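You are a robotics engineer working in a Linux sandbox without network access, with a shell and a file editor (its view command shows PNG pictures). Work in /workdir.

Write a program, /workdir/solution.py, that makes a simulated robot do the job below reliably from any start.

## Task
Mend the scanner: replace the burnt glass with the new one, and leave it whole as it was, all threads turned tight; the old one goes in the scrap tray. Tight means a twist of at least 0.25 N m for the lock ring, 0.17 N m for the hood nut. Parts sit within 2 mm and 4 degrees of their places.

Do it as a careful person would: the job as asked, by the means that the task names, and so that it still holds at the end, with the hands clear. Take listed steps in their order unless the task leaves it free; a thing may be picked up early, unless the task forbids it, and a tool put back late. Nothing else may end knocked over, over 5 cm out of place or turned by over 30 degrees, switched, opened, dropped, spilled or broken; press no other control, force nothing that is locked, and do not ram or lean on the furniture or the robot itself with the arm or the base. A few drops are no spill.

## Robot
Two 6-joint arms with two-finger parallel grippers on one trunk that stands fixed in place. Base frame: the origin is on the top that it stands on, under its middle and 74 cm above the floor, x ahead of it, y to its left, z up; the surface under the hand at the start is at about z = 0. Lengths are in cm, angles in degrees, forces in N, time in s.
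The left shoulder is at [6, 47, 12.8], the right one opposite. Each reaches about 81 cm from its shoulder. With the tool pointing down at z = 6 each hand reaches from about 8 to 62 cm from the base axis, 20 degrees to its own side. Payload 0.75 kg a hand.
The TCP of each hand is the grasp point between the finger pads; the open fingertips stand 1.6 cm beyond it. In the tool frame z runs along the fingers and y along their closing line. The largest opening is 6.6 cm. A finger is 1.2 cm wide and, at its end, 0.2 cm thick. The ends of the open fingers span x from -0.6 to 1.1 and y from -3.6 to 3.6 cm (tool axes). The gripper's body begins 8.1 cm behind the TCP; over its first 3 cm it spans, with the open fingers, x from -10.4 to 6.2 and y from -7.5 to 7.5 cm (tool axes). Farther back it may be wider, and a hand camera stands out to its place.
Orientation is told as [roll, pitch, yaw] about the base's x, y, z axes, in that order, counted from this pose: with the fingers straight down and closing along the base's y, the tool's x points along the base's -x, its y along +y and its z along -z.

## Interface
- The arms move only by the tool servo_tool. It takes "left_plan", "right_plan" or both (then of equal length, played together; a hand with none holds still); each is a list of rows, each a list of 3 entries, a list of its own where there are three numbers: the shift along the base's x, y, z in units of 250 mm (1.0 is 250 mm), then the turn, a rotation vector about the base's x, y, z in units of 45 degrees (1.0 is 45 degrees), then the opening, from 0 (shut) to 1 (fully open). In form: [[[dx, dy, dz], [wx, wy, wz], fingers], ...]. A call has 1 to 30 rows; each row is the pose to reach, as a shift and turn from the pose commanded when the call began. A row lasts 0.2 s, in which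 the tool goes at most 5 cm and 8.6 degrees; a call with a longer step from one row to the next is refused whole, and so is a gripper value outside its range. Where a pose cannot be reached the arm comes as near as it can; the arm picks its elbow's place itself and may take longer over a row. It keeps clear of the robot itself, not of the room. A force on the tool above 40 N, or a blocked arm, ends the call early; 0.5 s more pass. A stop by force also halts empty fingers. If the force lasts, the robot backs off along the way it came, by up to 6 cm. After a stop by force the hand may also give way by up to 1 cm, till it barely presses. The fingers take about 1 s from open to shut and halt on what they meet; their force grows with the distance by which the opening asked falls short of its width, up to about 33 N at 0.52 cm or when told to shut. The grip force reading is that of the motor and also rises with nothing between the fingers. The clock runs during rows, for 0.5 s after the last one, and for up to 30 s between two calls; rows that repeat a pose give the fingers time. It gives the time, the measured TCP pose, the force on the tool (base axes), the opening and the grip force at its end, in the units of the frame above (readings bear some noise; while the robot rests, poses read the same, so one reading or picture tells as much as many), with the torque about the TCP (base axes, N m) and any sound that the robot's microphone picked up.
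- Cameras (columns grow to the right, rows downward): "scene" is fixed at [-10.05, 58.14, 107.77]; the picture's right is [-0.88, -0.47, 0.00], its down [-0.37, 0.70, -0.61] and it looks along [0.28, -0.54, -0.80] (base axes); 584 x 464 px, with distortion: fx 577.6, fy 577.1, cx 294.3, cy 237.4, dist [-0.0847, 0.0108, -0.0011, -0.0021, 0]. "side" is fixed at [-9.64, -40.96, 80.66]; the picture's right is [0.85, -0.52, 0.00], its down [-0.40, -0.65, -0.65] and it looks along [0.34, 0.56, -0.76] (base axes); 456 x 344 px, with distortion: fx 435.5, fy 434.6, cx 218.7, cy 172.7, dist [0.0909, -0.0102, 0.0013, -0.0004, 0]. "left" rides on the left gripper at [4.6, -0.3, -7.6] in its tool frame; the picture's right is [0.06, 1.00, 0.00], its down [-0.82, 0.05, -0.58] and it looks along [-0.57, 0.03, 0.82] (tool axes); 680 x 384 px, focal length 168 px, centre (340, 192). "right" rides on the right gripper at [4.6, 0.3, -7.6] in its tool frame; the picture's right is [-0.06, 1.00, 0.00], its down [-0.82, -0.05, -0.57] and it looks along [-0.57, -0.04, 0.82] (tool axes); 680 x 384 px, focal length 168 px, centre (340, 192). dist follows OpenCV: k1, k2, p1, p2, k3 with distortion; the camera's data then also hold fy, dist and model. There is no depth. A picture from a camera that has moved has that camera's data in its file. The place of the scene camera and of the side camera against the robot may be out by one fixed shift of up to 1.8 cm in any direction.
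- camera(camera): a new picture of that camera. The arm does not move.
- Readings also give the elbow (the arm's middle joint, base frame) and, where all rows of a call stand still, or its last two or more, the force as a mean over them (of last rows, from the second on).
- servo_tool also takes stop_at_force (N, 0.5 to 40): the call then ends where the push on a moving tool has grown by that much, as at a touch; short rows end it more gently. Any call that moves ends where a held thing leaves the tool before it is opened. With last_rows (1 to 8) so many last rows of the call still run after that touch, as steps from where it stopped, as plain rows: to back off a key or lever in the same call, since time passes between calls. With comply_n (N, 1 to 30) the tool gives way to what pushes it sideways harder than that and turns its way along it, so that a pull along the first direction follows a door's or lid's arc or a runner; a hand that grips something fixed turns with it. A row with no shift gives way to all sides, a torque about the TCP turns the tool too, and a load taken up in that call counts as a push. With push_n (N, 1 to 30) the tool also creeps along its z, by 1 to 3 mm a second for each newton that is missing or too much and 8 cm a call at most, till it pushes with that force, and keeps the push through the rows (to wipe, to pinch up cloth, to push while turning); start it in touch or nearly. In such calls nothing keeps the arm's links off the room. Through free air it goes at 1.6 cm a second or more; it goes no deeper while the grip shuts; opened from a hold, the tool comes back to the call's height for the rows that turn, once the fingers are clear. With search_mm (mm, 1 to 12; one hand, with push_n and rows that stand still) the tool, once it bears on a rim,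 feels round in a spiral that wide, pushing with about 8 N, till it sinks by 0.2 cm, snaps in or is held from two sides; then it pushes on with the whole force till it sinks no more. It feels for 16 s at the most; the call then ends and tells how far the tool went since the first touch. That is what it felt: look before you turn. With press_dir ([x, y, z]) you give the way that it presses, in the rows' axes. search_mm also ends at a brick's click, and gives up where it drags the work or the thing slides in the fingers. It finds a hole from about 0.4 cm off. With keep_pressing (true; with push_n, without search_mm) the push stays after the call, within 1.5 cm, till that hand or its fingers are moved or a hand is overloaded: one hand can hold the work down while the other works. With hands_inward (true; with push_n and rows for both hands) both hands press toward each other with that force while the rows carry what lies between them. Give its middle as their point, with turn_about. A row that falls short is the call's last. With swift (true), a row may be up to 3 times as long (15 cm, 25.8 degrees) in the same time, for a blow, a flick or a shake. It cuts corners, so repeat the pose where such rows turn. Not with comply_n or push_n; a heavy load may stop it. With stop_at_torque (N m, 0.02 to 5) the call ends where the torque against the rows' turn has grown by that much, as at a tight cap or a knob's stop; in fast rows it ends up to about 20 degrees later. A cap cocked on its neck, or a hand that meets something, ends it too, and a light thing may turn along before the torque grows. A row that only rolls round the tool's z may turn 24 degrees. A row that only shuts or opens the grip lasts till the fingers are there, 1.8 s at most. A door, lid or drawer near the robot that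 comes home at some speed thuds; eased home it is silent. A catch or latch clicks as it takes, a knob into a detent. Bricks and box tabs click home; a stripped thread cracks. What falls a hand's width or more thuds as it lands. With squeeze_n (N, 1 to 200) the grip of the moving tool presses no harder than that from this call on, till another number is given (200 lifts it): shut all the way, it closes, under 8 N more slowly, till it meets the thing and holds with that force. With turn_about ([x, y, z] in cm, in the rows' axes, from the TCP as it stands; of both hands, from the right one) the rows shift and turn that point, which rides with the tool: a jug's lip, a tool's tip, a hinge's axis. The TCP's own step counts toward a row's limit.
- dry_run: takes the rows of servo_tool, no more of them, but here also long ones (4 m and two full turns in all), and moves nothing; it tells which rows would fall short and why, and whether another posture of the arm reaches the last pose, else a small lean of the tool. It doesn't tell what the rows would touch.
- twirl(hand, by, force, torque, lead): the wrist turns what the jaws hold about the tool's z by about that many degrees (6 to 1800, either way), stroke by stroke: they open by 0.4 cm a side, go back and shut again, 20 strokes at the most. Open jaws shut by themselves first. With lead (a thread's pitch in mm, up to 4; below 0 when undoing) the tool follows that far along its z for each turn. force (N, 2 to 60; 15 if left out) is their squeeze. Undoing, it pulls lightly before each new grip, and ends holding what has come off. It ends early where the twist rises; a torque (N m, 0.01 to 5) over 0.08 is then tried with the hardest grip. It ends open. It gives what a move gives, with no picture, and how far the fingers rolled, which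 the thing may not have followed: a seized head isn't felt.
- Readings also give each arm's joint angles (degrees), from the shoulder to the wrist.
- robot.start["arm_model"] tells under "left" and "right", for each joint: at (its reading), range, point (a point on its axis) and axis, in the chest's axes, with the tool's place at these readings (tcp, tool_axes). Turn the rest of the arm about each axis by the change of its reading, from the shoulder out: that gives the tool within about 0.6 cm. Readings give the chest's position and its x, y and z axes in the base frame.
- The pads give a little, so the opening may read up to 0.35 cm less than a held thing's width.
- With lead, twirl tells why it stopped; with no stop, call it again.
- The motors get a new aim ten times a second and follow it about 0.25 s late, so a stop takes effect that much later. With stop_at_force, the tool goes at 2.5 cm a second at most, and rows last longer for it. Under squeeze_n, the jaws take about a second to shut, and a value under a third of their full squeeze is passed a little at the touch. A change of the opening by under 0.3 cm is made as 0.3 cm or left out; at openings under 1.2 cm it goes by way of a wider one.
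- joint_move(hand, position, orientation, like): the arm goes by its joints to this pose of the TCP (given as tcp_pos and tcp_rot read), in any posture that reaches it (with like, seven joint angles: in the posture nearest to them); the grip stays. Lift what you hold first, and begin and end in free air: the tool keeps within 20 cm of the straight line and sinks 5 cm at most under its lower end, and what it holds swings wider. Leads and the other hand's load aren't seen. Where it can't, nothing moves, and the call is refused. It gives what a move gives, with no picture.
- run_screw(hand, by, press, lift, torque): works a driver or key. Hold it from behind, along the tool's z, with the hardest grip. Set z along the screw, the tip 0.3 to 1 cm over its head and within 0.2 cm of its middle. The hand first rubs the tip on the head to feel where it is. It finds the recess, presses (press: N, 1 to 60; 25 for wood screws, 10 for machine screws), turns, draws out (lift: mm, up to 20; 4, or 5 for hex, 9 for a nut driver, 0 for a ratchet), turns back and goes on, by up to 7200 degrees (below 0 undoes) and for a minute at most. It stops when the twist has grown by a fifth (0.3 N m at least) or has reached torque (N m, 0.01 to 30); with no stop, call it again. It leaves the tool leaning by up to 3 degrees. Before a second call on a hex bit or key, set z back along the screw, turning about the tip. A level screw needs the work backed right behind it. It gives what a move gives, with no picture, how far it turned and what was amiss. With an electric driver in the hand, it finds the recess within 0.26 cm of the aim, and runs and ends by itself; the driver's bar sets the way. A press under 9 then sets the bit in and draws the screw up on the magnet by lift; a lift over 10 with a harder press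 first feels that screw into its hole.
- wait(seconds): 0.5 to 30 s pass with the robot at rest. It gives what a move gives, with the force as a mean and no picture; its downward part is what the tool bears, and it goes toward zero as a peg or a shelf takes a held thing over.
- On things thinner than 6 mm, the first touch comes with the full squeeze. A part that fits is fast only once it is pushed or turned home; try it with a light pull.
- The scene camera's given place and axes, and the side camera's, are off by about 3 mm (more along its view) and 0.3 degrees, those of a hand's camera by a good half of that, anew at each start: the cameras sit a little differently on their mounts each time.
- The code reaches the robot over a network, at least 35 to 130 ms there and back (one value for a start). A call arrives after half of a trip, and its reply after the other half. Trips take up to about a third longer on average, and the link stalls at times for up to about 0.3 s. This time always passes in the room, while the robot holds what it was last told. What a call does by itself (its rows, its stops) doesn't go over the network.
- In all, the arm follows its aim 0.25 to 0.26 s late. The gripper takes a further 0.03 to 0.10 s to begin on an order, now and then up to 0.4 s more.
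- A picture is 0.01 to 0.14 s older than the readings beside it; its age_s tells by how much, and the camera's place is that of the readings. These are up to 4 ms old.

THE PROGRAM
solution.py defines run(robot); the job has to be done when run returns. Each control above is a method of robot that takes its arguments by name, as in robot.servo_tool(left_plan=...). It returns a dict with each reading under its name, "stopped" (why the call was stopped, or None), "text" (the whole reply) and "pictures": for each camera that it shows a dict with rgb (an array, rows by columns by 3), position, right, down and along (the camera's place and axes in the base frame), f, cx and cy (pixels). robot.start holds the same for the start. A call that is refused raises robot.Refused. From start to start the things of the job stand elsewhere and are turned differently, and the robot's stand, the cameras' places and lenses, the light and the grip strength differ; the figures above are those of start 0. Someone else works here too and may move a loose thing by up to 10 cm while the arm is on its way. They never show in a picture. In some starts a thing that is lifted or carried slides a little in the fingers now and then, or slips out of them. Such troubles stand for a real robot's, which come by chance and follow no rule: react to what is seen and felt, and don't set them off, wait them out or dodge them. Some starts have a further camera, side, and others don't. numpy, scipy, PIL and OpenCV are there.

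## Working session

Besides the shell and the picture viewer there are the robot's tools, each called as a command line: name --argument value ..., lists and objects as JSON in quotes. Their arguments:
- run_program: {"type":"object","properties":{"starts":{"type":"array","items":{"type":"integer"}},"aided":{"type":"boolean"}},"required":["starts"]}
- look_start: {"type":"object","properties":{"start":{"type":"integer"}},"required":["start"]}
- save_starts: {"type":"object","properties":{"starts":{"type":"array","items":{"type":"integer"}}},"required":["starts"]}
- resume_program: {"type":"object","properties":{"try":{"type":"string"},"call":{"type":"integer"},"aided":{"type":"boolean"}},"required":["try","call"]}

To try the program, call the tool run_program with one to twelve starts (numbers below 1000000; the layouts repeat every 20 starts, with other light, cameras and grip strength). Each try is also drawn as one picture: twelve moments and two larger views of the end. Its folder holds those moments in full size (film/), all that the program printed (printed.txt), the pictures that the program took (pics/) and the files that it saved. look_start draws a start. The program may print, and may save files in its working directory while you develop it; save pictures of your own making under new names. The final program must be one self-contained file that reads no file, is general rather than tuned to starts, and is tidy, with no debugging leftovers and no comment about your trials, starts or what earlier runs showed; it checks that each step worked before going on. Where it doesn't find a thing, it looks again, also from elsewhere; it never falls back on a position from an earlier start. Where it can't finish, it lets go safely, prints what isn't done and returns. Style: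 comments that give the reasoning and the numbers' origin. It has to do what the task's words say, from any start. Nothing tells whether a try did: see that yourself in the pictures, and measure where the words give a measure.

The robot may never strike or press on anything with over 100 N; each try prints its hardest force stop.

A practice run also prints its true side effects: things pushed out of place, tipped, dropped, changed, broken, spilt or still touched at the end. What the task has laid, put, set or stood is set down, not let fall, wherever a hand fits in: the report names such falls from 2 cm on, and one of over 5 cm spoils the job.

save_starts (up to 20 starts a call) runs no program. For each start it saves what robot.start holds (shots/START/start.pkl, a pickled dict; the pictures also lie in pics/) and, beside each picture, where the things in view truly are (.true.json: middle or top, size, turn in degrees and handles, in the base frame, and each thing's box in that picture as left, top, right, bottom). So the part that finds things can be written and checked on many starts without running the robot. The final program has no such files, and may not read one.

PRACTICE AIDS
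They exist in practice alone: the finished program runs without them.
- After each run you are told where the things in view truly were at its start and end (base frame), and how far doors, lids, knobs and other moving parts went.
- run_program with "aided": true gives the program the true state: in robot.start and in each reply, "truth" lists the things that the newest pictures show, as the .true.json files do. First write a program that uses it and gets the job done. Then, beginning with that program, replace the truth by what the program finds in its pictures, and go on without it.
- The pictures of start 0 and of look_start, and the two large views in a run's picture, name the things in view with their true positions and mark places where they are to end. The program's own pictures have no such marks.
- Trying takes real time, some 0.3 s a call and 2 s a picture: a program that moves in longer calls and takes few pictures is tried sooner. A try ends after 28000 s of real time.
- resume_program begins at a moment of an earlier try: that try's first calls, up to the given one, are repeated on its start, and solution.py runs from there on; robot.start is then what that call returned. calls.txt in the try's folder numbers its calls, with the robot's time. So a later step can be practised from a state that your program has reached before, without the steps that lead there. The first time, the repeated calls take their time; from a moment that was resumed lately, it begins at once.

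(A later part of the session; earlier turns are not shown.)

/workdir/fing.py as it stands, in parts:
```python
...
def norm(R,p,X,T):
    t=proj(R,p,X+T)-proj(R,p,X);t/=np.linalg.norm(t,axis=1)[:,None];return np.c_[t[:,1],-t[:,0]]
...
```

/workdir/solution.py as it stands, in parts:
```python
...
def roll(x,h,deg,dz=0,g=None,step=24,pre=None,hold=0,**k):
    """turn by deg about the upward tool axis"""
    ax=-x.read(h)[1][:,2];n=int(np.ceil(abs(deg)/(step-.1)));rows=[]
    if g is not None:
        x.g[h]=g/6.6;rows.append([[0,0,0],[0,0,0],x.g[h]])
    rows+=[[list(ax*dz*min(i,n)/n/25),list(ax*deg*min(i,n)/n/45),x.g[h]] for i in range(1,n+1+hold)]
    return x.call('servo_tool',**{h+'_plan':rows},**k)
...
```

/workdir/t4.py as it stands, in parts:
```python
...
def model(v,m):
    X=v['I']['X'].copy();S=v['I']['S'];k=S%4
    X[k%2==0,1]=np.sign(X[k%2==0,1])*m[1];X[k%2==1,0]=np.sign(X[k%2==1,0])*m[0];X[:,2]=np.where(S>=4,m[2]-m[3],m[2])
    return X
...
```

```bash
mkdir -p /workdir/src; cd /workdir/src; cat > a_geom.py <<'EOF'
import cv2
import numpy as np
from scipy.spatial.transform import Rotation

# Lengths are in cm and angles in degrees throughout.

# The scanner, in its own frame: origin on the table under the lens, y along the
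# line of the two studs.  Sizes were measured in hand-camera pictures.
PLATE_X, PLATE_Y, PLATE_Z = 4.5, 8.75, 6.2   # half sizes and height of the black top
PLATE_THICK = 0.6
STUD_Y = 7.0

# The gripper, in the tool frame (from the robot's data sheet).
FULL_OPEN = 6.6
TIP = 1.6                                    # the fingertips stand this far beyond the TCP
DOWN = np.diag([-1.0, 1.0, -1.0])            # tool axes at roll = pitch = yaw = 0
UP = np.array([0.0, 0.0, 1.0])


class Trouble(Exception):
    """A step did not work out."""


def rot(vector):
    return cv2.Rodrigues(np.radians(np.asarray(vector, float)))[0]


def rotvec(matrix):
    return Rotation.from_matrix(matrix).as_rotvec(degrees=True)


def spin(yaw):
    return rot([0.0, 0.0, yaw])


def wrap(angle, period=360.0):
    return (angle + period / 2) % period - period / 2


def yaw_of(axes):
    """Heading of a tool that points about straight down."""
    return np.degrees(np.arctan2(-axes[0, 1], axes[1, 1]))


def length(vector):
    return float(np.linalg.norm(vector))


def circle(centre, radius, count=24):
    angle = np.arange(count) * 2 * np.pi / count
    return np.asarray(centre, float) + radius * np.c_[np.cos(angle), np.sin(angle), 0 * angle]


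class Chain:
    """Kinematics of one arm, from the model that the robot gives."""

    REAL = [0, 1, 3, 4, 5, 6]                # the third of the seven readings is no joint

    def __init__(self, model, chest, chest_axes):
        to_base = np.array(chest_axes).T
        self.at = np.array(model["at"])[self.REAL]
        self.limits = np.array(model["range"])[self.REAL]
        self.points = np.array(model["point"])[self.REAL] @ to_base.T + chest
        axes = np.array(model["axis"])[self.REAL] @ to_base.T
        self.axes = axes / np.linalg.norm(axes, axis=1)[:, None]
        self.tcp = to_base @ model["tcp"] + chest
        self.tool = Rotation.from_matrix(to_base @ np.array(model["tool_axes"]).T).as_matrix()
        self.shoulder = self.points[1]

    def forward(self, q):
        """TCP, tool axes and the Jacobian (cm and degrees per degree) at joint angles q."""
        turn, shift, axes, points = np.eye(3), np.zeros(3), [], []
        for axis, point, angle in zip(self.axes, self.points, q - self.at):
            axes.append(turn @ axis)
            points.append(turn @ point + shift)
            step = rot(axis * angle)
            shift = shift + turn @ (point - step @ point)
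            turn = turn @ step
        tcp, axes = turn @ self.tcp + shift, np.array(axes)
        jacobian = np.vstack([np.radians(np.cross(axes, tcp - np.array(points))).T, axes.T])
        return tcp, turn @ self.tool, jacobian

    def inverse(self, tcp, axes, q):
        """Joint angles near q for a pose, or None where the arm is too short."""
        q = np.array(q, float)
        for _ in range(40):
            now, now_axes, jacobian = self.forward(q)
            error = np.r_[tcp - now, rotvec(axes @ now_axes.T)]
            if np.abs(error).max() < 1e-3:
                return q
            step = np.linalg.lstsq(jacobian, error, rcond=None)[0]
            q += step * min(1.0, 25.0 / np.abs(step).max())
            q[2] = max(q[2], 3.0)            # never through the stretched elbow
        return None
EOF
cat > b_view.py <<'EOF'


class View:
    """A picture and the pose of its camera (columns of `axes`: right, down, along)."""

    def __init__(self, picture, position=None, axes=None):
        self.rgb = picture["rgb"].astype(np.float32)
        self.position = np.array(picture["position"]) if position is None else position
        self.axes = np.array([picture[k] for k in ("right", "down", "along")]).T if axes is None else axes
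        self.focal = np.array([picture["f"], picture.get("fy", picture["f"])])
        self.centre = np.array([picture["cx"], picture["cy"]]) - 0.5   # pixel middles are whole numbers
        self.dist = picture.get("dist")
        self.hidden = np.zeros(self.rgb.shape[:2], np.uint8)           # what the fingers and their load cover

    def project(self, points):
        local = (points - self.position) @ self.axes
        xy = local[..., :2] / np.maximum(local[..., 2:], 1e-3)
        if self.dist is not None:
            k1, k2, p1, p2, k3 = self.dist
            x, y = np.moveaxis(np.clip(xy, -1.2, 1.2), -1, 0)         # the lens model holds in the picture only
            r2 = x * x + y * y
            gain = 1 + r2 * (k1 + r2 * (k2 + r2 * k3))
            xy = np.stack([x * gain + 2 * p1 * x * y + p2 * (r2 + 2 * x * x),
                           y * gain + p1 * (r2 + 2 * y * y) + 2 * p2 * x * y], -1)
        return xy * self.focal + self.centre

    def outward(self, points, tangents):
        """Pixels of points on an outline, and the unit normals to the left of their tangents."""
        pixels = self.project(points)
        along = self.project(points + 0.01 * tangents) - pixels
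        along /= np.linalg.norm(along, axis=-1, keepdims=True)
        return pixels, np.stack([along[..., 1], -along[..., 0]], -1)

    def cover(self, mask, points):
        """Mark the convex outline of some points in a mask."""
        pixels = np.clip(self.project(points), -4000, 4000)
        cv2.fillConvexPoly(mask, cv2.convexHull(np.round(pixels).astype(np.int32)), 1)


def sample(image, pixels, outside=None):
    """Image values at fractional pixels; the last axis of the result is the channel."""
    flat = pixels.reshape(-1, pixels.shape[-2], 2).astype(np.float32)
    border = cv2.BORDER_REPLICATE if outside is None else cv2.BORDER_CONSTANT
    values = cv2.remap(image, flat, None, cv2.INTER_LINEAR, borderMode=border, borderValue=(outside or 0,) * 4)
    return values.reshape(*pixels.shape[:-1], -1)


STEP = 0.25                                   # profiles across an edge are read every quarter pixel


def profiles(image, pixels, normals, reach):
    """Offsets within reach, and the image one pixel inside and outside of each."""
    offsets = np.arange(-reach - 1, reach + 1 + STEP / 2, STEP)
    values = sample(image, pixels[:, None] + normals[:, None] * offsets[:, None])
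    span = int(1 / STEP)
    return offsets[span:-span], values[:, :-2 * span], values[:, 2 * span:]


def dark_edge(view, pixels, normals, reach):
    """Offsets, the colour step at each, and how well it fits the border of something black."""
    offsets, inner, outer = profiles(view.rgb, pixels, normals, reach)
    step = np.linalg.norm(outer - inner, axis=2) * (outer.max(2) > inner.max(2))
    return offsets, step, np.minimum(step / (inner.max(2) + 25), 0.8)


def peaks(offsets, step, guess):
    """Middle and height of the step that lies within a pixel of each guess."""
    near = np.abs(offsets - guess[:, None]) <= 1.0
    top = (step * near).argmax(1)
    height = step[np.arange(len(step)), top]
    weight = np.clip(step - 0.6 * height[:, None], 0, None) * (np.abs(offsets - offsets[top][:, None]) <= 1.5)
    return (weight * offsets).sum(1) / (weight.sum(1) + 1e-9), height


def straight_edge(view, pixels, normals, reach):
    """How far the two ends of a straight dark edge lie from the predicted pixels, or None."""
    offsets, step, fit = dark_edge(view, pixels, normals, reach + 2)
    place = np.linalg.norm(pixels - pixels[0], axis=1)
    mix = np.c_[1 - place / place[-1], place / place[-1]]
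    # Try all lines in reach, so that glints and clutter at single points count for little.
    ends = np.arange(-reach, reach + 0.01, 0.5)
    lines = np.stack(np.meshgrid(ends, ends), -1).reshape(-1, 2)
    lines = lines[np.abs(lines[:, 0] - lines[:, 1]) <= 1 + 0.15 * place[-1]]
    index = np.round((lines @ mix.T - offsets[0]) / STEP).astype(int)
    score = fit[np.arange(len(fit)), index].mean(1) * (1 - 0.15 * (lines ** 2).mean(1) / reach ** 2)
    line = lines[score.argmax()]
    found, height = peaks(offsets, step, mix @ line)
    for _ in range(4):
        weight = np.minimum(height / 20, 1) ** 2 / (1 + ((found - mix @ line) / 0.35) ** 2)
        line = np.linalg.solve(mix.T @ (mix * weight[:, None]) + 1e-3 * np.eye(2), mix.T @ (found * weight) + 1e-3 * line)
    if weight.mean() < 0.35 or score.max() < 0.12:
        return None
    return line, weight.sum()


# Outline of a finger in the tool frame, with y counted from its pad: the two corners
# of the tip, then a point farther back on the camera's side and on the far side.
FINGER = np.array([[0.883, 0.026, 1.642], [-0.119, 0.006, 1.590], [1.569, 1.871, -2.0], [-2.125, 0.560, -4.0]])


def finger_outline(side, width):
    return (FINGER + [0, width / 2, 0]) * [1, side, 1]


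def camera_mount(picture, hand, width):
    """Place and axes of a hand camera in the tool frame.

    The camera sits up to 3 mm off its drawing, so its place is fitted to the outline
    of the fingers.  Its turn is off by 0.2 degrees only, and is left as drawn."""
    s = 1 if hand == "left" else -1
    axes = Rotation.from_matrix(np.array([[s * 0.0597, 0.9982, 0.0002], [-0.8166, s * 0.0488, -0.5751],
                                          [-0.5741, s * 0.0343, 0.8181]]).T).as_matrix()
    drawn = np.array([4.647, -s * 0.283, -7.594])
    view = View(picture, drawn.copy(), axes)
    edges = []
    for side in (-1, 1):
        near, far, back, far_back = finger_outline(side, width)
        for a, b, first, last in ((near, far, 0.2, 0.8), (back, near, 0.4, 0.93), (far, far_back, 0.05, 0.8)):
            edges.append((a + np.linspace(first, last, 14)[:, None] * (b - a), side * (a - b)))
    for reach in (8, 4, 2):
        rows, wanted = list(np.eye(3) / 0.15), list((drawn - view.position) / 0.15)
        for points, tangent in edges:
            pixels, normals = view.outward(points, tangent)
            edge = straight_edge(view, pixels, normals, reach)
            for end, offset in zip((0, -1), edge[0] if edge else ()):
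                moved = view.project(points[end] - 1e-3 * np.eye(3)) - pixels[end]
                rows.append(moved @ normals[end] / 1e-3 / 0.3)
                wanted.append(offset / 0.3)
        rows, wanted, weight = np.array(rows), np.array(wanted), np.ones(len(rows))
        for _ in range(5):
            shift = np.linalg.lstsq(rows * weight[:, None], wanted * weight, rcond=None)[0]
            weight[3:] = 1 / np.sqrt(1 + (rows @ shift - wanted)[3:] ** 2)
        view.position = view.position + shift
    return (view.position, axes) if weight[3:].sum() > 14 else None


def finger_mask(picture, mount, width):
    """The part of a hand's picture that its fingers cover: all below their upper outlines."""
    view = View(picture, *mount)
    for side in (-1, 1):
        near, far, back, far_back = view.project(finger_outline(side, width))
        knuckle = near + 2.2 * (back - near)
        outline = [far + 4 * (far_back - far), far, near, knuckle, knuckle + [side * 60, -8],
                   knuckle + [side * 600, 20], knuckle + [side * 600, 900]]
        cv2.fillPoly(view.hidden, [np.round(outline).astype(np.int32)], 1)
    return view.hidden
EOF
cat > c_arm.py <<'EOF'


class Arm:
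    """One arm.  It keeps its command in joint angles and makes up for the joints' friction."""

    # A moving joint trails its command by about this much (low ends of measured values,
    # since too much would overshoot).
    FRICTION = np.array([0.22, 0.6, 0.6, 0.1, 0.15, 0.3])

    def __init__(self, robot, hand, survey):
        self.robot, self.hand, self.survey = robot, hand, survey
        start = robot.start
        self.chain = Chain(start["arm_model"][hand], np.array(start["chest position"]), start["chest axes"])
        self.mount = None
        self.opening = start[hand + "_gripper_width"]
        self.load = np.zeros(6)               # the share of the command that friction is holding back
        self.q = None
        self.note(start)
        self.command = self.chain.inverse(self.read_tcp, spin(round(yaw_of(self.read_axes) / 5) * 5) @ DOWN, self.q)
        self.sag = self.command - self.q

    def note(self, reply):
        get = lambda name: np.array(reply[f"{self.hand}_{name}"])
        self.read_tcp = get("tcp_pos")
        self.read_axes = Rotation.from_euler("xyz", get("tcp_rot"), degrees=True).as_matrix() @ DOWN
        self.force, self.torque = get("wrist_force"), get("wrist_torque")
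        self.width = float(get("gripper_width"))
        before, q = self.q, get("joint angles")[Chain.REAL]
        # The pose is read more finely than the joint angles.
        fine = self.chain.inverse(self.read_tcp, self.read_axes, q)
        self.q = q if fine is None else fine
        if before is not None:
            self.survey.moved(self.hand, self.q - before)

    def pose(self):
        """True TCP and tool axes, as far as the pictures have told."""
        return self.chain.forward(self.q + self.survey.offsets(self.hand))[:2]

    def look(self):
        picture = self.robot.camera(camera=self.hand)["pictures"][self.hand]
        if self.mount is None:
            self.mount = camera_mount(picture, self.hand, self.width)
        if self.mount is None:
            raise Trouble(f"the {self.hand} camera does not show its fingers")
        tcp, axes = self.pose()
        view = View(picture, tcp + axes @ self.mount[0], axes @ self.mount[1])
        view.hidden = finger_mask(picture, self.mount, self.width)
        return view

    def send(self, commands, openings=None, **options):
        """Play joint commands, one a row."""
        openings = [self.opening] * len(commands) if openings is None else openings
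        for first in range(0, len(commands), 30):
            tcp, axes, _ = self.chain.forward(self.command)
            rows = []
            for command, opening in zip(commands[first:first + 30], openings[first:first + 30]):
                to, to_axes, _ = self.chain.forward(command)
                rows.append([list((to - tcp) / 25), list(rotvec(to_axes @ axes.T) / 45), min(opening / FULL_OPEN, 1.0)])
                self.load = np.clip(self.load + command - self.command, -self.FRICTION, self.FRICTION)
                self.command, self.opening = np.array(command), opening
            reply = self.robot.servo_tool(**{self.hand + "_plan": rows}, **options)
            self.note(reply)
            if reply["stopped"]:
                raise Trouble(reply["stopped"])
        return reply

    def follow(self, path, opening=None):
        """Go through joint angles (as read), leading each joint by its friction."""
        self.sag = self.command - self.q - self.load
        commands, load, before = [], self.load, self.q
        for q in path:
            moving = np.abs(q - before) > 0.02
            load = np.where(moving, np.sign(q - before) * self.FRICTION, load)
            before = np.where(moving, q, before)
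            commands.append(q + self.sag + load)
        commands.append(commands[-1])
        self.send(commands, None if opening is None else [opening] * len(commands))

    def joints_for(self, tcp, axes, near=None):
        """Joint angles (as read) that truly give a pose, or None."""
        offsets = self.survey.offsets(self.hand)
        q = self.chain.inverse(tcp, axes, (self.q if near is None else near) + offsets)
        return None if q is None else q - offsets

    def roll_for(self, tcp, yaw):
        """The wrist's roll at a heading: the shoulder's pan takes the rest."""
        away = np.asarray(tcp)[:2] - self.chain.shoulder[:2]
        return wrap(yaw - np.degrees(np.arctan2(away[1], away[0]))) * self.roll_sense

    @property
    def roll_sense(self):
        return np.sign(self.chain.axes[5, 2])

    def move(self, tcp, axes, opening=None, speed=4.0):
        """Go straight to a pose, starting and ending gently, the way round that the wrist allows."""
        now, now_axes = self.pose()
        turn = (self.roll_for(tcp, yaw_of(axes)) - self.roll_for(now, yaw_of(now_axes))) * self.roll_sense
        turn += wrap(yaw_of(axes) - yaw_of(now_axes) - turn)
        lean = rotvec(axes @ (spin(turn) @ now_axes).T)
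        count = int(np.ceil(1.5 * max(length(tcp - now) / speed, (abs(turn) + length(lean)) / 7.0, 0.6)))
        path = [self.q]
        for t in np.arange(1, count + 1) / count:
            t = t * t * (3 - 2 * t)
            path.append(self.joints_for(now + t * (tcp - now), rot(t * lean) @ spin(t * turn) @ now_axes, path[-1]))
            if path[-1] is None:
                raise Trouble(f"the {self.hand} arm is too short")
        self.follow(path[1:], opening)

    def settle(self, point, axes, tip=np.zeros(3), within=0.04, height=0.1, lean=0.7, tries=8):
        """Bring a point of the tool (`tip`) to a place, with the tool's axes about as given.

        The big joints stick and then jump by a millimetre, so the last correction is left
        to the wrist, at the price of a slight lean."""
        scale = 1 / np.array([within, within, height, lean, lean, 0.5])
        for _ in range(tries):
            tcp, now_axes, jacobian = self.chain.forward(self.q + self.survey.offsets(self.hand))
            lever = now_axes @ tip
            jacobian[:3] += np.radians(np.cross(jacobian[3:].T, lever)).T
            error = np.r_[point - tcp - lever, rotvec(axes @ now_axes.T)] * scale
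            if np.abs(error).max() < 1:
                return True
            for joints in ([3, 4, 5], [0, 3, 4, 5], [1, 2, 3, 4, 5], [0, 1, 2, 3, 4, 5]):
                effect = jacobian[:, joints] * scale[:, None]
                stress = np.array([5, 5, 1, 1, 1, 1])
                step = np.zeros(6)
                step[joints] = np.linalg.lstsq(effect * stress[:, None], error * stress, rcond=None)[0]
                if np.abs(error - effect @ step[joints]).max() < 0.8:
                    break
            self.follow([self.q + step])
        return False

    def grip(self, opening, **options):
        self.send([self.command] * 2, [opening] * 2, **options)

    def relax(self):
        """Take all push out of the command; friction keeps the arm where it is."""
        self.send([self.q + self.sag])
        self.load = np.zeros(6)

    def rise(self, height):
        """The change of the joints that lifts the tool by a little."""
        return np.linalg.solve(self.chain.forward(self.q + self.survey.offsets(self.hand))[2], [0, 0, height, 0, 0, 0])

    def stroke(self, angle, rise=0.0, opening=None, pace=23.0):
        """Roll the wrist, counter-clockwise from above for a positive angle, while rising."""
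        change = self.rise(rise)
        change[5] += angle * self.roll_sense
        count = int(np.ceil(abs(angle) / pace))
        commands = [self.command] * (opening is not None) + [self.command + change * k / count for k in range(1, count + 1)]
        self.send(commands, None if opening is None else [opening] * len(commands))
EOF
cat > d_survey.py <<'EOF'


class Survey:
    """A Kalman filter for the scanner's place and the errors of the joint readings.

    The scanner is screwed to the table and its black top is a sharp rectangle.  Each
    picture of it tells where the hand truly is; a fixed offset in each joint carries
    that over to other poses."""

    def __init__(self):
        self.state = np.zeros(15)             # scanner x, y, yaw; six offsets left; six right
        joints = [1.0, 1.0, 1.0, 2.5, 2.5, 2.0]
        self.cov = np.diag(np.array([2.0, 2.0, 4.0] + joints + joints) ** 2)

    def span(self, hand):
        return slice(3, 9) if hand == "left" else slice(9, 15)

    def offsets(self, hand):
        return self.state[self.span(hand)]

    def moved(self, hand, change):
        """Play in the gears and the sag of the links let the offsets wander as the arm moves."""
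        change = np.abs(change)
        wander = np.array([0.04, 0.04, 0.04, 0.15, 0.15, 0.15]) ** 2 * (np.minimum(change, 1.0) + change.max() / 40)
        span = self.span(hand)
        self.cov[span, span] += np.diag(wander)

    @property
    def yaw(self):
        return self.state[2]

    def place(self, points):
        """Points of the scanner's frame in the base frame."""
        return np.asarray(points, float) @ spin(self.yaw).T + [self.state[0], self.state[1], 0.0]

    def aim(self, view, arm, state):
        """Set a view's camera pose, in the scanner's frame, for a state."""
        tcp, axes, _ = arm.chain.forward(arm.q + state[self.span(arm.hand)])
        back = spin(-state[2])
        view.position = back @ (tcp + axes @ arm.mount[0] - [state[0], state[1], 0.0])
        view.axes = back @ axes @ arm.mount[1]

    @staticmethod
    def plate_edges(view, solids):
        """The stretches of the top's four edges that a view (in the scanner's frame) shows."""
        hidden = view.hidden.copy()
        for solid in solids:
            view.cover(hidden, solid)
        hidden = cv2.dilate(hidden, np.ones((7, 7), np.uint8)).astype(np.float32)
        hidden[:4] = hidden[-4:] = hidden[:, :4] = hidden[:, -4:] = 1
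        corners = np.array([[-1, -1, 1], [1, -1, 1], [1, 1, 1], [-1, 1, 1]]) * [PLATE_X, PLATE_Y, PLATE_Z]
        for a, b in zip(corners, np.roll(corners, -1, 0)):
            tangent = (b - a) / length(b - a)
            points = a + np.arange(0.3, length(b - a) - 0.29, 0.2)[:, None] * tangent
            beyond = (view.position - a) @ np.cross(tangent, UP)
            if beyond > 0:                    # seen from outside, the black ends at the plate's lower edge
                points = points - PLATE_THICK * UP
            points = points[sample(hidden, view.project(points))[:, 0] == 0]
            # A side wall that shows as a mere sliver blurs into the edge.
            if len(points) >= 8:
                yield points, -tangent, 1.0 if -0.4 < beyond < 1.2 else 0.2

    def update(self, view, arm, solids, reaches=(5, 2)):
        """Correct the state from a hand's view.  `solids` are what stands on the plate.

        Gives the number of edges that agreed; the view gets its corrected pose."""
        state, used = self.state.copy(), [0, 1, 2, *range(15)[self.span(arm.hand)]]
        cov, agreed = self.cov, 0
        for reach in reaches:
            self.aim(view, arm, state)
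            ends, targets, normals, noise = [], [], [], []
            for points, tangent, blur in self.plate_edges(view, solids):
                pixels, normal = view.outward(points, tangent)
                edge = straight_edge(view, pixels, normal, reach)
                for end, offset in zip((0, -1), edge[0] if edge else ()):
                    ends.append(points[end])
                    targets.append(pixels[end] + offset * normal[end])
                    normals.append(normal[end])
                    noise.append(np.hypot(blur, 0.8 / np.sqrt(edge[1])))
            if not ends:
                state, cov, agreed = self.state, self.cov, 0
                break
            ends, noise = np.array(ends), np.array(noise)

            def misfit(trial):
                self.aim(view, arm, trial)
                return ((targets - view.project(ends)) * normals).sum(1)

            spread = noise
            for _ in range(3):
                error, slope = misfit(state), np.zeros((len(ends), 15))
                for k in used:
                    slope[:, k] = (error - misfit(state + 1e-3 * np.eye(15)[k])) / 1e-3
                gain = self.cov @ slope.T @ np.linalg.inv(slope @ self.cov @ slope.T + np.diag(spread ** 2))
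                state = self.state + gain @ (error + slope @ (state - self.state))
                cov = self.cov - gain @ slope @ self.cov
                error = misfit(state)
                spread = noise * np.sqrt(1 + (error / noise / 2) ** 4)   # a false edge loses its say
            agreed = int((np.abs(error) < 2.5 * noise).reshape(-1, 2).all(1).sum())
        self.state, self.cov = state, (cov + cov.T) / 2
        tcp, axes = arm.pose()
        view.position, view.axes = tcp + axes @ arm.mount[0], axes @ arm.mount[1]
        return agreed
EOF
cat > dev.py <<'EOF'


import pickle, time
class Rec:
    """development recorder"""
    def __init__(s,robot):
        s._r=robot;s.start=robot.start;s.Refused=robot.Refused;s.n=0;s.log=[];s.truth=robot.start.get('truth');s.f=open('log.txt','w');s.t=robot.start.get('t',0);s.last=robot.start
    def say(s,*a):
        print(s.n,*[np.round(x,2) if isinstance(x,(np.ndarray,float)) else x for x in a],file=s.f,flush=True)
    def __getattr__(s,name):
        def f(**k):
            r=getattr(s._r,name)(**k);s.n+=1
            if name=='camera': s.truth=r.get('truth')
            if 't' in r: s.t=r['t'];s.last=r
            ex=[l for l in r['text'].split('\n') if not l.startswith(('left','right','chest','t:','taken'))]
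            if ex and name!='dry_run': s.say('!!',name,ex)
            s.log.append((name,k,{a:b for a,b in r.items() if a not in('text','pictures')}))
            return r
        return f
    def tr(s,*names):
        return [(t['name'],t['centre'],t['yaw'],t['tilt']) for t in s.truth or [] if 'centre' in t and t['name'] in names]
def st(R,a,*tag):
    p,ax=a.pose();R.say(*tag,a.hand[0],p,Rotation.from_matrix(ax@DOWN).as_euler('xyz',degrees=True).round(1),'F',a.force,'T',a.torque[2],'w',a.width,'t',R.t)
def keep(R,a,v,tag,**k):
    cv2.imwrite(f'p{R.n:03d}_{tag}.png',v.rgb[...,::-1].astype(np.uint8))
    pickle.dump(dict(hand=a.hand,q=a.q,mount=a.mount,width=a.width,state=a.survey.state,cov=a.survey.cov,position=v.position,axes=v.axes,truth=R.truth,chain=a.chain.__dict__,**k),open(f'p{R.n:03d}_{tag}.pkl','wb'))
def run(robot):
    R=Rec(robot)
    try: exp(R)
    finally: pickle.dump(R.log,open('log.pkl','wb'))
EOF
cat > e2.py <<'EOF'
def cyl(c,*rs):
    return np.vstack([circle([c[0],c[1],z],r) for r,z in rs])
def exp(R):
    th={t['name']:t for t in R.truth};c=np.array(th['air hood']['centre']);c[2]=0
    S=Survey();S.state[:2]=c[:2];S.cov[:3,:3]*=1e-4
    L,Rt=Arm(R,'left',S),Arm(R,'right',S)
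    sol={'hood':[cyl([0,0],(3.25,6.2),(3.25,10.3),(2.2,12.6)),np.vstack([cyl([0,y],(1.2,6.6)) for y in(-7,7)]+[cyl([0,0],(3.25,6.6))])],
      'n1':[cyl([0,7],(.6,6.6),(1.2,8.4),(1.2,9.4))],'n-1':[cyl([0,-7],(.6,6.6),(1.2,8.4),(1.2,9.4))],'ring':[cyl([0,0],(2.7,7.1),(2.7,9.6))]}
    Y=lambda y:spin(y)@DOWN
    def fix(a,tag,reaches=(5,2),names=()):
        v=a.look();n=S.update(v,a,sum(sol.values(),[]),reaches);keep(R,a,v,tag);R.say('fix',tag,n,S.offsets(a.hand),R.tr(*names))
    def pic(a,tag,*names):
        v=a.look();keep(R,a,v,tag);R.say('pic',tag,R.tr(*names))
    def go(a,p,yaw,op=None,fine=False,**k):
        a.move(np.array(p,float),Y(yaw),op,**k)
        if fine:
            n=R.n;ok=a.settle(np.array(p,float),Y(yaw));st(R,a,'settled',ok,R.n-n)
    def unscrew(a,p,yaw,op,name,pitch=.1):
        a.relax()
        a.stroke((-160*a.roll_sense-a.q[5])*a.roll_sense);tot=0
        for i in range(12):
            a.stroke(320,pitch*320/360,opening=0);tot+=320;z=a.pose()[0][2];st(R,a,'turn',tot)
            up=a.rise(.7);a.send([a.command+up]*2);st(R,a,'  pull')
            if a.pose()[0][2]>z+.25: return
            a.send([a.command-up]);a.stroke(-320,opening=op);st(R,a,'  back')
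            if name!='hood nut': pic(a,'tw',name)
        raise Trouble('not off')
    def park(a,p,yaw,z,op,name):
        go(a,[p[0],p[1],a.pose()[0][2]],yaw);go(a,[p[0],p[1],z+1],yaw,fine=True);pic(a,'park',name)
        go(a,[p[0],p[1],z-.3],yaw,speed=.4);st(R,a,'down');a.grip(op);pic(a,'let',name)
        go(a,[p[0],p[1],z+4],yaw,speed=1.5);pic(a,'left',name);go(a,[p[0],p[1],17],yaw)
    Rt.move(np.array([22,-33,24.]),Y(60));L.move(np.array([22,30,24.]),Y(-60))
    for a,s in((L,1),(Rt,-1)):
        go(a,c+[0,3*s,19],-45*s);fix(a,'cal',(16,8,4,2))
        go(a,c+[0,0,17],20*s);fix(a,'cal',(6,3,2))
        go(a,c+[0,7*s,15],-75*s);fix(a,'cal')
        p=c+[0,7*s,12.5];go(a,p,-45*s,3.8,True);fix(a,'nut')
        p=c+[0,7*s,9.9];go(a,p,-45*s,None,True,speed=1);fix(a,'nut');a.settle(p,Y(-45*s));st(R,a,'at')
        unscrew(a,p,0,3.6,'hood nut');del sol[f'n{s}']
        p,ax=a.pose();a.move(p+[0,0,4],ax,speed=1.5);pic(a,'up','hood nut')
        go(a,c+[0,7*s,14],-45*s,None,True);fix(a,'held',names=['hood nut'])
        go(a,c+[0,7*s,12],-45*s,None,True);fix(a,'held',names=['hood nut'])
        go(a,c+[0,7*s,14],-45*s);park(a,c+[-10,9*s,0],-45*s,9.9-6.6,3.8,'hood nut')
        if s==1: go(a,[22,30,24],-60)
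        else: go(a,[22,-33,24],60)
    a=L;go(a,c+[0,0,17],-30,6.6,True);fix(a,'hood')
    go(a,c+[0,0,13.1],-30,None,True,speed=1);fix(a,'hood');a.settle(c+[0,0,13.1],Y(-30));a.relax();a.grip(0);st(R,a,'hood');pic(a,'hoodheld','air hood')
    go(a,c+[0,0,14.5],-30,speed=.5);st(R,a,'up');pic(a,'hoodup','air hood');go(a,c+[0,0,18],-30,speed=1);st(R,a,'up');pic(a,'hoodup','air hood');del sol['hood']
    park(a,c+[-6,25,0],-30,13.1-6.2,6.6,'air hood')
    for p,yaw in(([0,0,17],-45),([-5,0,13],0),([0,8,13],-90),([0,0,13],-45)):
        go(a,c+p,yaw,6.6);fix(a,'ring')
    go(a,c+[0,0,9.9],-45,None,True,speed=1);fix(a,'ring');a.settle(c+[0,0,9.9],Y(-45));st(R,a,'at')
    unscrew(a,p,0,6.6,'lock ring',.15);del sol['ring']
    p,ax=a.pose();a.move(p+[0,0,4],ax,speed=1.5);pic(a,'up','lock ring','seal ring')
    go(a,c+[0,0,14],-45,None,True);fix(a,'held',names=['lock ring'])
    park(a,c+[3,18,0],-45,9.9-7.1,6.6,'lock ring')
    sol['ring']=[cyl([0,0],(2.3,6.2),(2.3,9.3))]
    for p,yaw in(([0,0,17],-45),([-5,0,12],0),([0,7,12],-90),([0,0,12],-45)):
        go(a,c+p,yaw,6.6);fix(a,'seal')
EOF
cd ..; cat > build.sh <<'EOF'
cd /workdir; cat src/[a-z]_*.py src/dev.py src/$1 > solution.py; python3 -c "import solution"
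EOF
sh build.sh e2.py; cat > lg.sh <<'EOF'
R=${1:-$(ls -d runs/* | tail -1)}; cat $R/log.txt | cut -c1-260; tail -5 $R/printed.txt
EOF
python3 -c "
from solution import *
import pickle
for s in range(20):
    d=pickle.load(open(f'shots/{s}/start.pkl','rb'))
    print(s,d['left_tcp_rot'],d['right_tcp_rot'],[ (lambda m:None if m is None else m[0].round(2).tolist())(camera_mount(d['pictures'][h],h,6.6)) for h in('left','right')])
"
```

```text
0 [1.0, 0.8, -0.4] [-0.9, 0.6, 0.5] [None, None]
1 [1.2, 0.7, -0.4] [-0.7, 0.8, 0.1] [None, None]
2 [0.7, 0.9, -0.2] [-1.1, 0.7, 0.4] [None, None]
3 [0.4, 1.0, -0.1] [-0.8, 0.5, 0.6] [None, None]
4 [1.1, 0.6, -0.4] [-0.8, 0.7, 0.4] [None, None]
5 [1.1, 0.6, -0.4] [-0.8, 0.7, 0.3] [None, None]
6 [0.7, 0.9, -0.2] [-0.1, 0.9, 0.2] [None, None]
7 [0.9, 0.8, -0.2] [-0.9, 0.7, 0.4] [None, None]
8 [1.0, 0.9, -0.3] [-0.9, 0.8, 0.2] [None, None]
9 [0.3, 1.2, -0.1] [0.0, 1.0, -0.1] [None, None]
10 [0.6, 0.8, -0.1] [-0.1, 1.0, 0.2] [None, None]
11 [0.3, 1.0, 0.1] [-0.1, 0.9, 0.2] [None, None]
12 [0.3, 1.0, 0.1] [0.0, 0.9, -0.2] [None, None]
13 [0.4, 1.0, 0.0] [0.0, 0.9, 0.1] [None, None]
14 [0.9, 0.8, -0.3] [-1.0, 0.6, -0.1] [None, None]
15 [1.1, 0.6, -0.3] [-0.9, 0.7, 0.3] [None, None]
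16 [0.2, 1.1, 0.0] [-0.1, 0.9, 0.3] [None, None]
17 [0.9, 0.7, -0.2] [0.1, 1.0, -0.2] [None, None]
18 [0.9, 0.7, -0.2] [-1.0, 0.7, 0.4] [None, None]
19 [0.7, 0.9, -0.1] [-1.2, 0.7, 0.5] [None, None]
```

```bash
cd /workdir && ls && cat build.sh && cat src/a_geom.py src/b_view.py
```

```text
ba0.py
build.sh
e1.py
exp_base.py
fing.py
kin.py
lg.sh
mont.py
pics
runs
shots
solution.py
src
start0
t1.py
t2.py
t3.py
t4.py
t5.py
tmp
v0.py
cd /workdir; cat src/[a-z]_*.py src/dev.py src/$1 > solution.py; python3 -c "import solution"
import cv2
import numpy as np
from scipy.spatial.transform import Rotation

# Lengths are in cm and angles in degrees throughout.

# The scanner, in its own frame: origin on the table under the lens, y along the
# line of the two studs.  Sizes were measured in hand-camera pictures.
PLATE_X, PLATE_Y, PLATE_Z = 4.5, 8.75, 6.2   # half sizes and height of the black top
PLATE_THICK = 0.6
STUD_Y = 7.0

# The gripper, in the tool frame (from the robot's data sheet).
FULL_OPEN = 6.6
TIP = 1.6                                    # the fingertips stand this far beyond the TCP
DOWN = np.diag([-1.0, 1.0, -1.0])            # tool axes at roll = pitch = yaw = 0
UP = np.array([0.0, 0.0, 1.0])


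class Trouble(Exception):
    """A step did not work out."""


def rot(vector):
    return cv2.Rodrigues(np.radians(np.asarray(vector, float)))[0]


def rotvec(matrix):
    return Rotation.from_matrix(matrix).as_rotvec(degrees=True)


def spin(yaw):
    return rot([0.0, 0.0, yaw])


def wrap(angle, period=360.0):
    return (angle + period / 2) % period - period / 2


def yaw_of(axes):
    """Heading of a tool that points about straight down."""
    return np.degrees(np.arctan2(-axes[0, 1], axes[1, 1]))


def length(vector):
    return float(np.linalg.norm(vector))


def circle(centre, radius, count=24):
    angle = np.arange(count) * 2 * np.pi / count
    return np.asarray(centre, float) + radius * np.c_[np.cos(angle), np.sin(angle), 0 * angle]


class Chain:
    """Kinematics of one arm, from the model that the robot gives."""

    REAL = [0, 1, 3, 4, 5, 6]                # the third of the seven readings is no joint

    def __init__(self, model, chest, chest_axes):
        to_base = np.array(chest_axes).T
        self.at = np.array(model["at"])[self.REAL]
        self.limits = np.array(model["range"])[self.REAL]
        self.points = np.array(model["point"])[self.REAL] @ to_base.T + chest
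        axes = np.array(model["axis"])[self.REAL] @ to_base.T
        self.axes = axes / np.linalg.norm(axes, axis=1)[:, None]
        self.tcp = to_base @ model["tcp"] + chest
        self.tool = Rotation.from_matrix(to_base @ np.array(model["tool_axes"]).T).as_matrix()
        self.shoulder = self.points[1]

    def forward(self, q):
        """TCP, tool axes and the Jacobian (cm and degrees per degree) at joint angles q."""
        turn, shift, axes, points = np.eye(3), np.zeros(3), [], []
        for axis, point, angle in zip(self.axes, self.points, q - self.at):
            axes.append(turn @ axis)
            points.append(turn @ point + shift)
            step = rot(axis * angle)
            shift = shift + turn @ (point - step @ point)
            turn = turn @ step
        tcp, axes = turn @ self.tcp + shift, np.array(axes)
        jacobian = np.vstack([np.radians(np.cross(axes, tcp - np.array(points))).T, axes.T])
        return tcp, turn @ self.tool, jacobian

    def inverse(self, tcp, axes, q):
        """Joint angles near q for a pose, or None where the arm is too short."""
        q = np.array(q, float)
        for _ in range(40):
            now, now_axes, jacobian = self.forward(q)
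            error = np.r_[tcp - now, rotvec(axes @ now_axes.T)]
            if np.abs(error).max() < 1e-3:
                return q
            step = np.linalg.lstsq(jacobian, error, rcond=None)[0]
            q += step * min(1.0, 25.0 / np.abs(step).max())
            q[2] = max(q[2], 3.0)            # never through the stretched elbow
        return None


class View:
    """A picture and the pose of its camera (columns of `axes`: right, down, along)."""

    def __init__(self, picture, position=None, axes=None):
        self.rgb = picture["rgb"].astype(np.float32)
        self.position = np.array(picture["position"]) if position is None else position
        self.axes = np.array([picture[k] for k in ("right", "down", "along")]).T if axes is None else axes
        self.focal = np.array([picture["f"], picture.get("fy", picture["f"])])
        self.centre = np.array([picture["cx"], picture["cy"]]) - 0.5   # pixel middles are whole numbers
        self.dist = picture.get("dist")
        self.hidden = np.zeros(self.rgb.shape[:2], np.uint8)           # what the fingers and their load cover

    def project(self, points):
        local = (points - self.position) @ self.axes
        xy = local[..., :2] / np.maximum(local[..., 2:], 1e-3)
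        if self.dist is not None:
            k1, k2, p1, p2, k3 = self.dist
            x, y = np.moveaxis(np.clip(xy, -1.2, 1.2), -1, 0)         # the lens model holds in the picture only
            r2 = x * x + y * y
            gain = 1 + r2 * (k1 + r2 * (k2 + r2 * k3))
            xy = np.stack([x * gain + 2 * p1 * x * y + p2 * (r2 + 2 * x * x),
                           y * gain + p1 * (r2 + 2 * y * y) + 2 * p2 * x * y], -1)
        return xy * self.focal + self.centre

    def outward(self, points, tangents):
        """Pixels of points on an outline, and the unit normals to the left of their tangents."""
        pixels = self.project(points)
        along = self.project(points + 0.01 * tangents) - pixels
        along /= np.linalg.norm(along, axis=-1, keepdims=True)
        return pixels, np.stack([along[..., 1], -along[..., 0]], -1)

    def cover(self, mask, points):
        """Mark the convex outline of some points in a mask."""
        pixels = np.clip(self.project(points), -4000, 4000)
        cv2.fillConvexPoly(mask, cv2.convexHull(np.round(pixels).astype(np.int32)), 1)


def sample(image, pixels, outside=None):
    """Image values at fractional pixels; the last axis of the result is the channel."""
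    flat = pixels.reshape(-1, pixels.shape[-2], 2).astype(np.float32)
    border = cv2.BORDER_REPLICATE if outside is None else cv2.BORDER_CONSTANT
    values = cv2.remap(image, flat, None, cv2.INTER_LINEAR, borderMode=border, borderValue=(outside or 0,) * 4)
    return values.reshape(*pixels.shape[:-1], -1)


STEP = 0.25                                   # profiles across an edge are read every quarter pixel


def profiles(image, pixels, normals, reach):
    """Offsets within reach, and the image one pixel inside and outside of each."""
    offsets = np.arange(-reach - 1, reach + 1 + STEP / 2, STEP)
    values = sample(image, pixels[:, None] + normals[:, None] * offsets[:, None])
    span = int(1 / STEP)
    return offsets[span:-span], values[:, :-2 * span], values[:, 2 * span:]


def dark_edge(view, pixels, normals, reach):
    """Offsets, the colour step at each, and how well it fits the border of something black."""
    offsets, inner, outer = profiles(view.rgb, pixels, normals, reach)
    step = np.linalg.norm(outer - inner, axis=2) * (outer.max(2) > inner.max(2))
    return offsets, step, np.minimum(step / (inner.max(2) + 25), 0.8)


def peaks(offsets, step, guess):
    """Middle and height of the step that lies within a pixel of each guess."""
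    near = np.abs(offsets - guess[:, None]) <= 1.0
    top = (step * near).argmax(1)
    height = step[np.arange(len(step)), top]
    weight = np.clip(step - 0.6 * height[:, None], 0, None) * (np.abs(offsets - offsets[top][:, None]) <= 1.5)
    return (weight * offsets).sum(1) / (weight.sum(1) + 1e-9), height


def straight_edge(view, pixels, normals, reach):
    """How far the two ends of a straight dark edge lie from the predicted pixels, or None."""
    offsets, step, fit = dark_edge(view, pixels, normals, reach + 2)
    place = np.linalg.norm(pixels - pixels[0], axis=1)
    mix = np.c_[1 - place / place[-1], place / place[-1]]
    # Try all lines in reach, so that glints and clutter at single points count for little.
    ends = np.arange(-reach, reach + 0.01, 0.5)
    lines = np.stack(np.meshgrid(ends, ends), -1).reshape(-1, 2)
    lines = lines[np.abs(lines[:, 0] - lines[:, 1]) <= 1 + 0.15 * place[-1]]
    index = np.round((lines @ mix.T - offsets[0]) / STEP).astype(int)
    score = fit[np.arange(len(fit)), index].mean(1) * (1 - 0.15 * (lines ** 2).mean(1) / reach ** 2)
    line = lines[score.argmax()]
    found, height = peaks(offsets, step, mix @ line)
    for _ in range(4):
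        weight = np.minimum(height / 20, 1) ** 2 / (1 + ((found - mix @ line) / 0.35) ** 2)
        line = np.linalg.solve(mix.T @ (mix * weight[:, None]) + 1e-3 * np.eye(2), mix.T @ (found * weight) + 1e-3 * line)
    if weight.mean() < 0.35 or score.max() < 0.12:
        return None
    return line, weight.sum()


# Outline of a finger in the tool frame, with y counted from its pad: the two corners
# of the tip, then a point farther back on the camera's side and on the far side.
FINGER = np.array([[0.883, 0.026, 1.642], [-0.119, 0.006, 1.590], [1.569, 1.871, -2.0], [-2.125, 0.560, -4.0]])


def finger_outline(side, width):
    return (FINGER + [0, width / 2, 0]) * [1, side, 1]


def camera_mount(picture, hand, width):
    """Place and axes of a hand camera in the tool frame.

    The camera sits up to 3 mm off its drawing, so its place is fitted to the outline
    of the fingers.  Its turn is off by 0.2 degrees only, and is left as drawn."""
    s = 1 if hand == "left" else -1
    axes = Rotation.from_matrix(np.array([[s * 0.0597, 0.9982, 0.0002], [-0.8166, s * 0.0488, -0.5751],
                                          [-0.5741, s * 0.0343, 0.8181]]).T).as_matrix()
    drawn = np.array([4.647, -s * 0.283, -7.594])
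    view = View(picture, drawn.copy(), axes)
    edges = []
    for side in (-1, 1):
        near, far, back, far_back = finger_outline(side, width)
        for a, b, first, last in ((near, far, 0.2, 0.8), (back, near, 0.4, 0.93), (far, far_back, 0.05, 0.8)):
            edges.append((a + np.linspace(first, last, 14)[:, None] * (b - a), side * (a - b)))
    for reach in (8, 4, 2):
        rows, wanted = list(np.eye(3) / 0.15), list((drawn - view.position) / 0.15)
        for points, tangent in edges:
            pixels, normals = view.outward(points, tangent)
            edge = straight_edge(view, pixels, normals, reach)
            for end, offset in zip((0, -1), edge[0] if edge else ()):
                moved = view.project(points[end] - 1e-3 * np.eye(3)) - pixels[end]
                rows.append(moved @ normals[end] / 1e-3 / 0.3)
                wanted.append(offset / 0.3)
        rows, wanted, weight = np.array(rows), np.array(wanted), np.ones(len(rows))
        for _ in range(5):
            shift = np.linalg.lstsq(rows * weight[:, None], wanted * weight, rcond=None)[0]
            weight[3:] = 1 / np.sqrt(1 + (rows @ shift - wanted)[3:] ** 2)
        view.position = view.position + shift
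    return (view.position, axes) if weight[3:].sum() > 14 else None


def finger_mask(picture, mount, width):
    """The part of a hand's picture that its fingers cover: all below their upper outlines."""
    view = View(picture, *mount)
    for side in (-1, 1):
        near, far, back, far_back = view.project(finger_outline(side, width))
        knuckle = near + 2.2 * (back - near)
        outline = [far + 4 * (far_back - far), far, near, knuckle, knuckle + [side * 60, -8],
                   knuckle + [side * 600, 20], knuckle + [side * 600, 900]]
        cv2.fillPoly(view.hidden, [np.round(outline).astype(np.int32)], 1)
    return view.hidden
```

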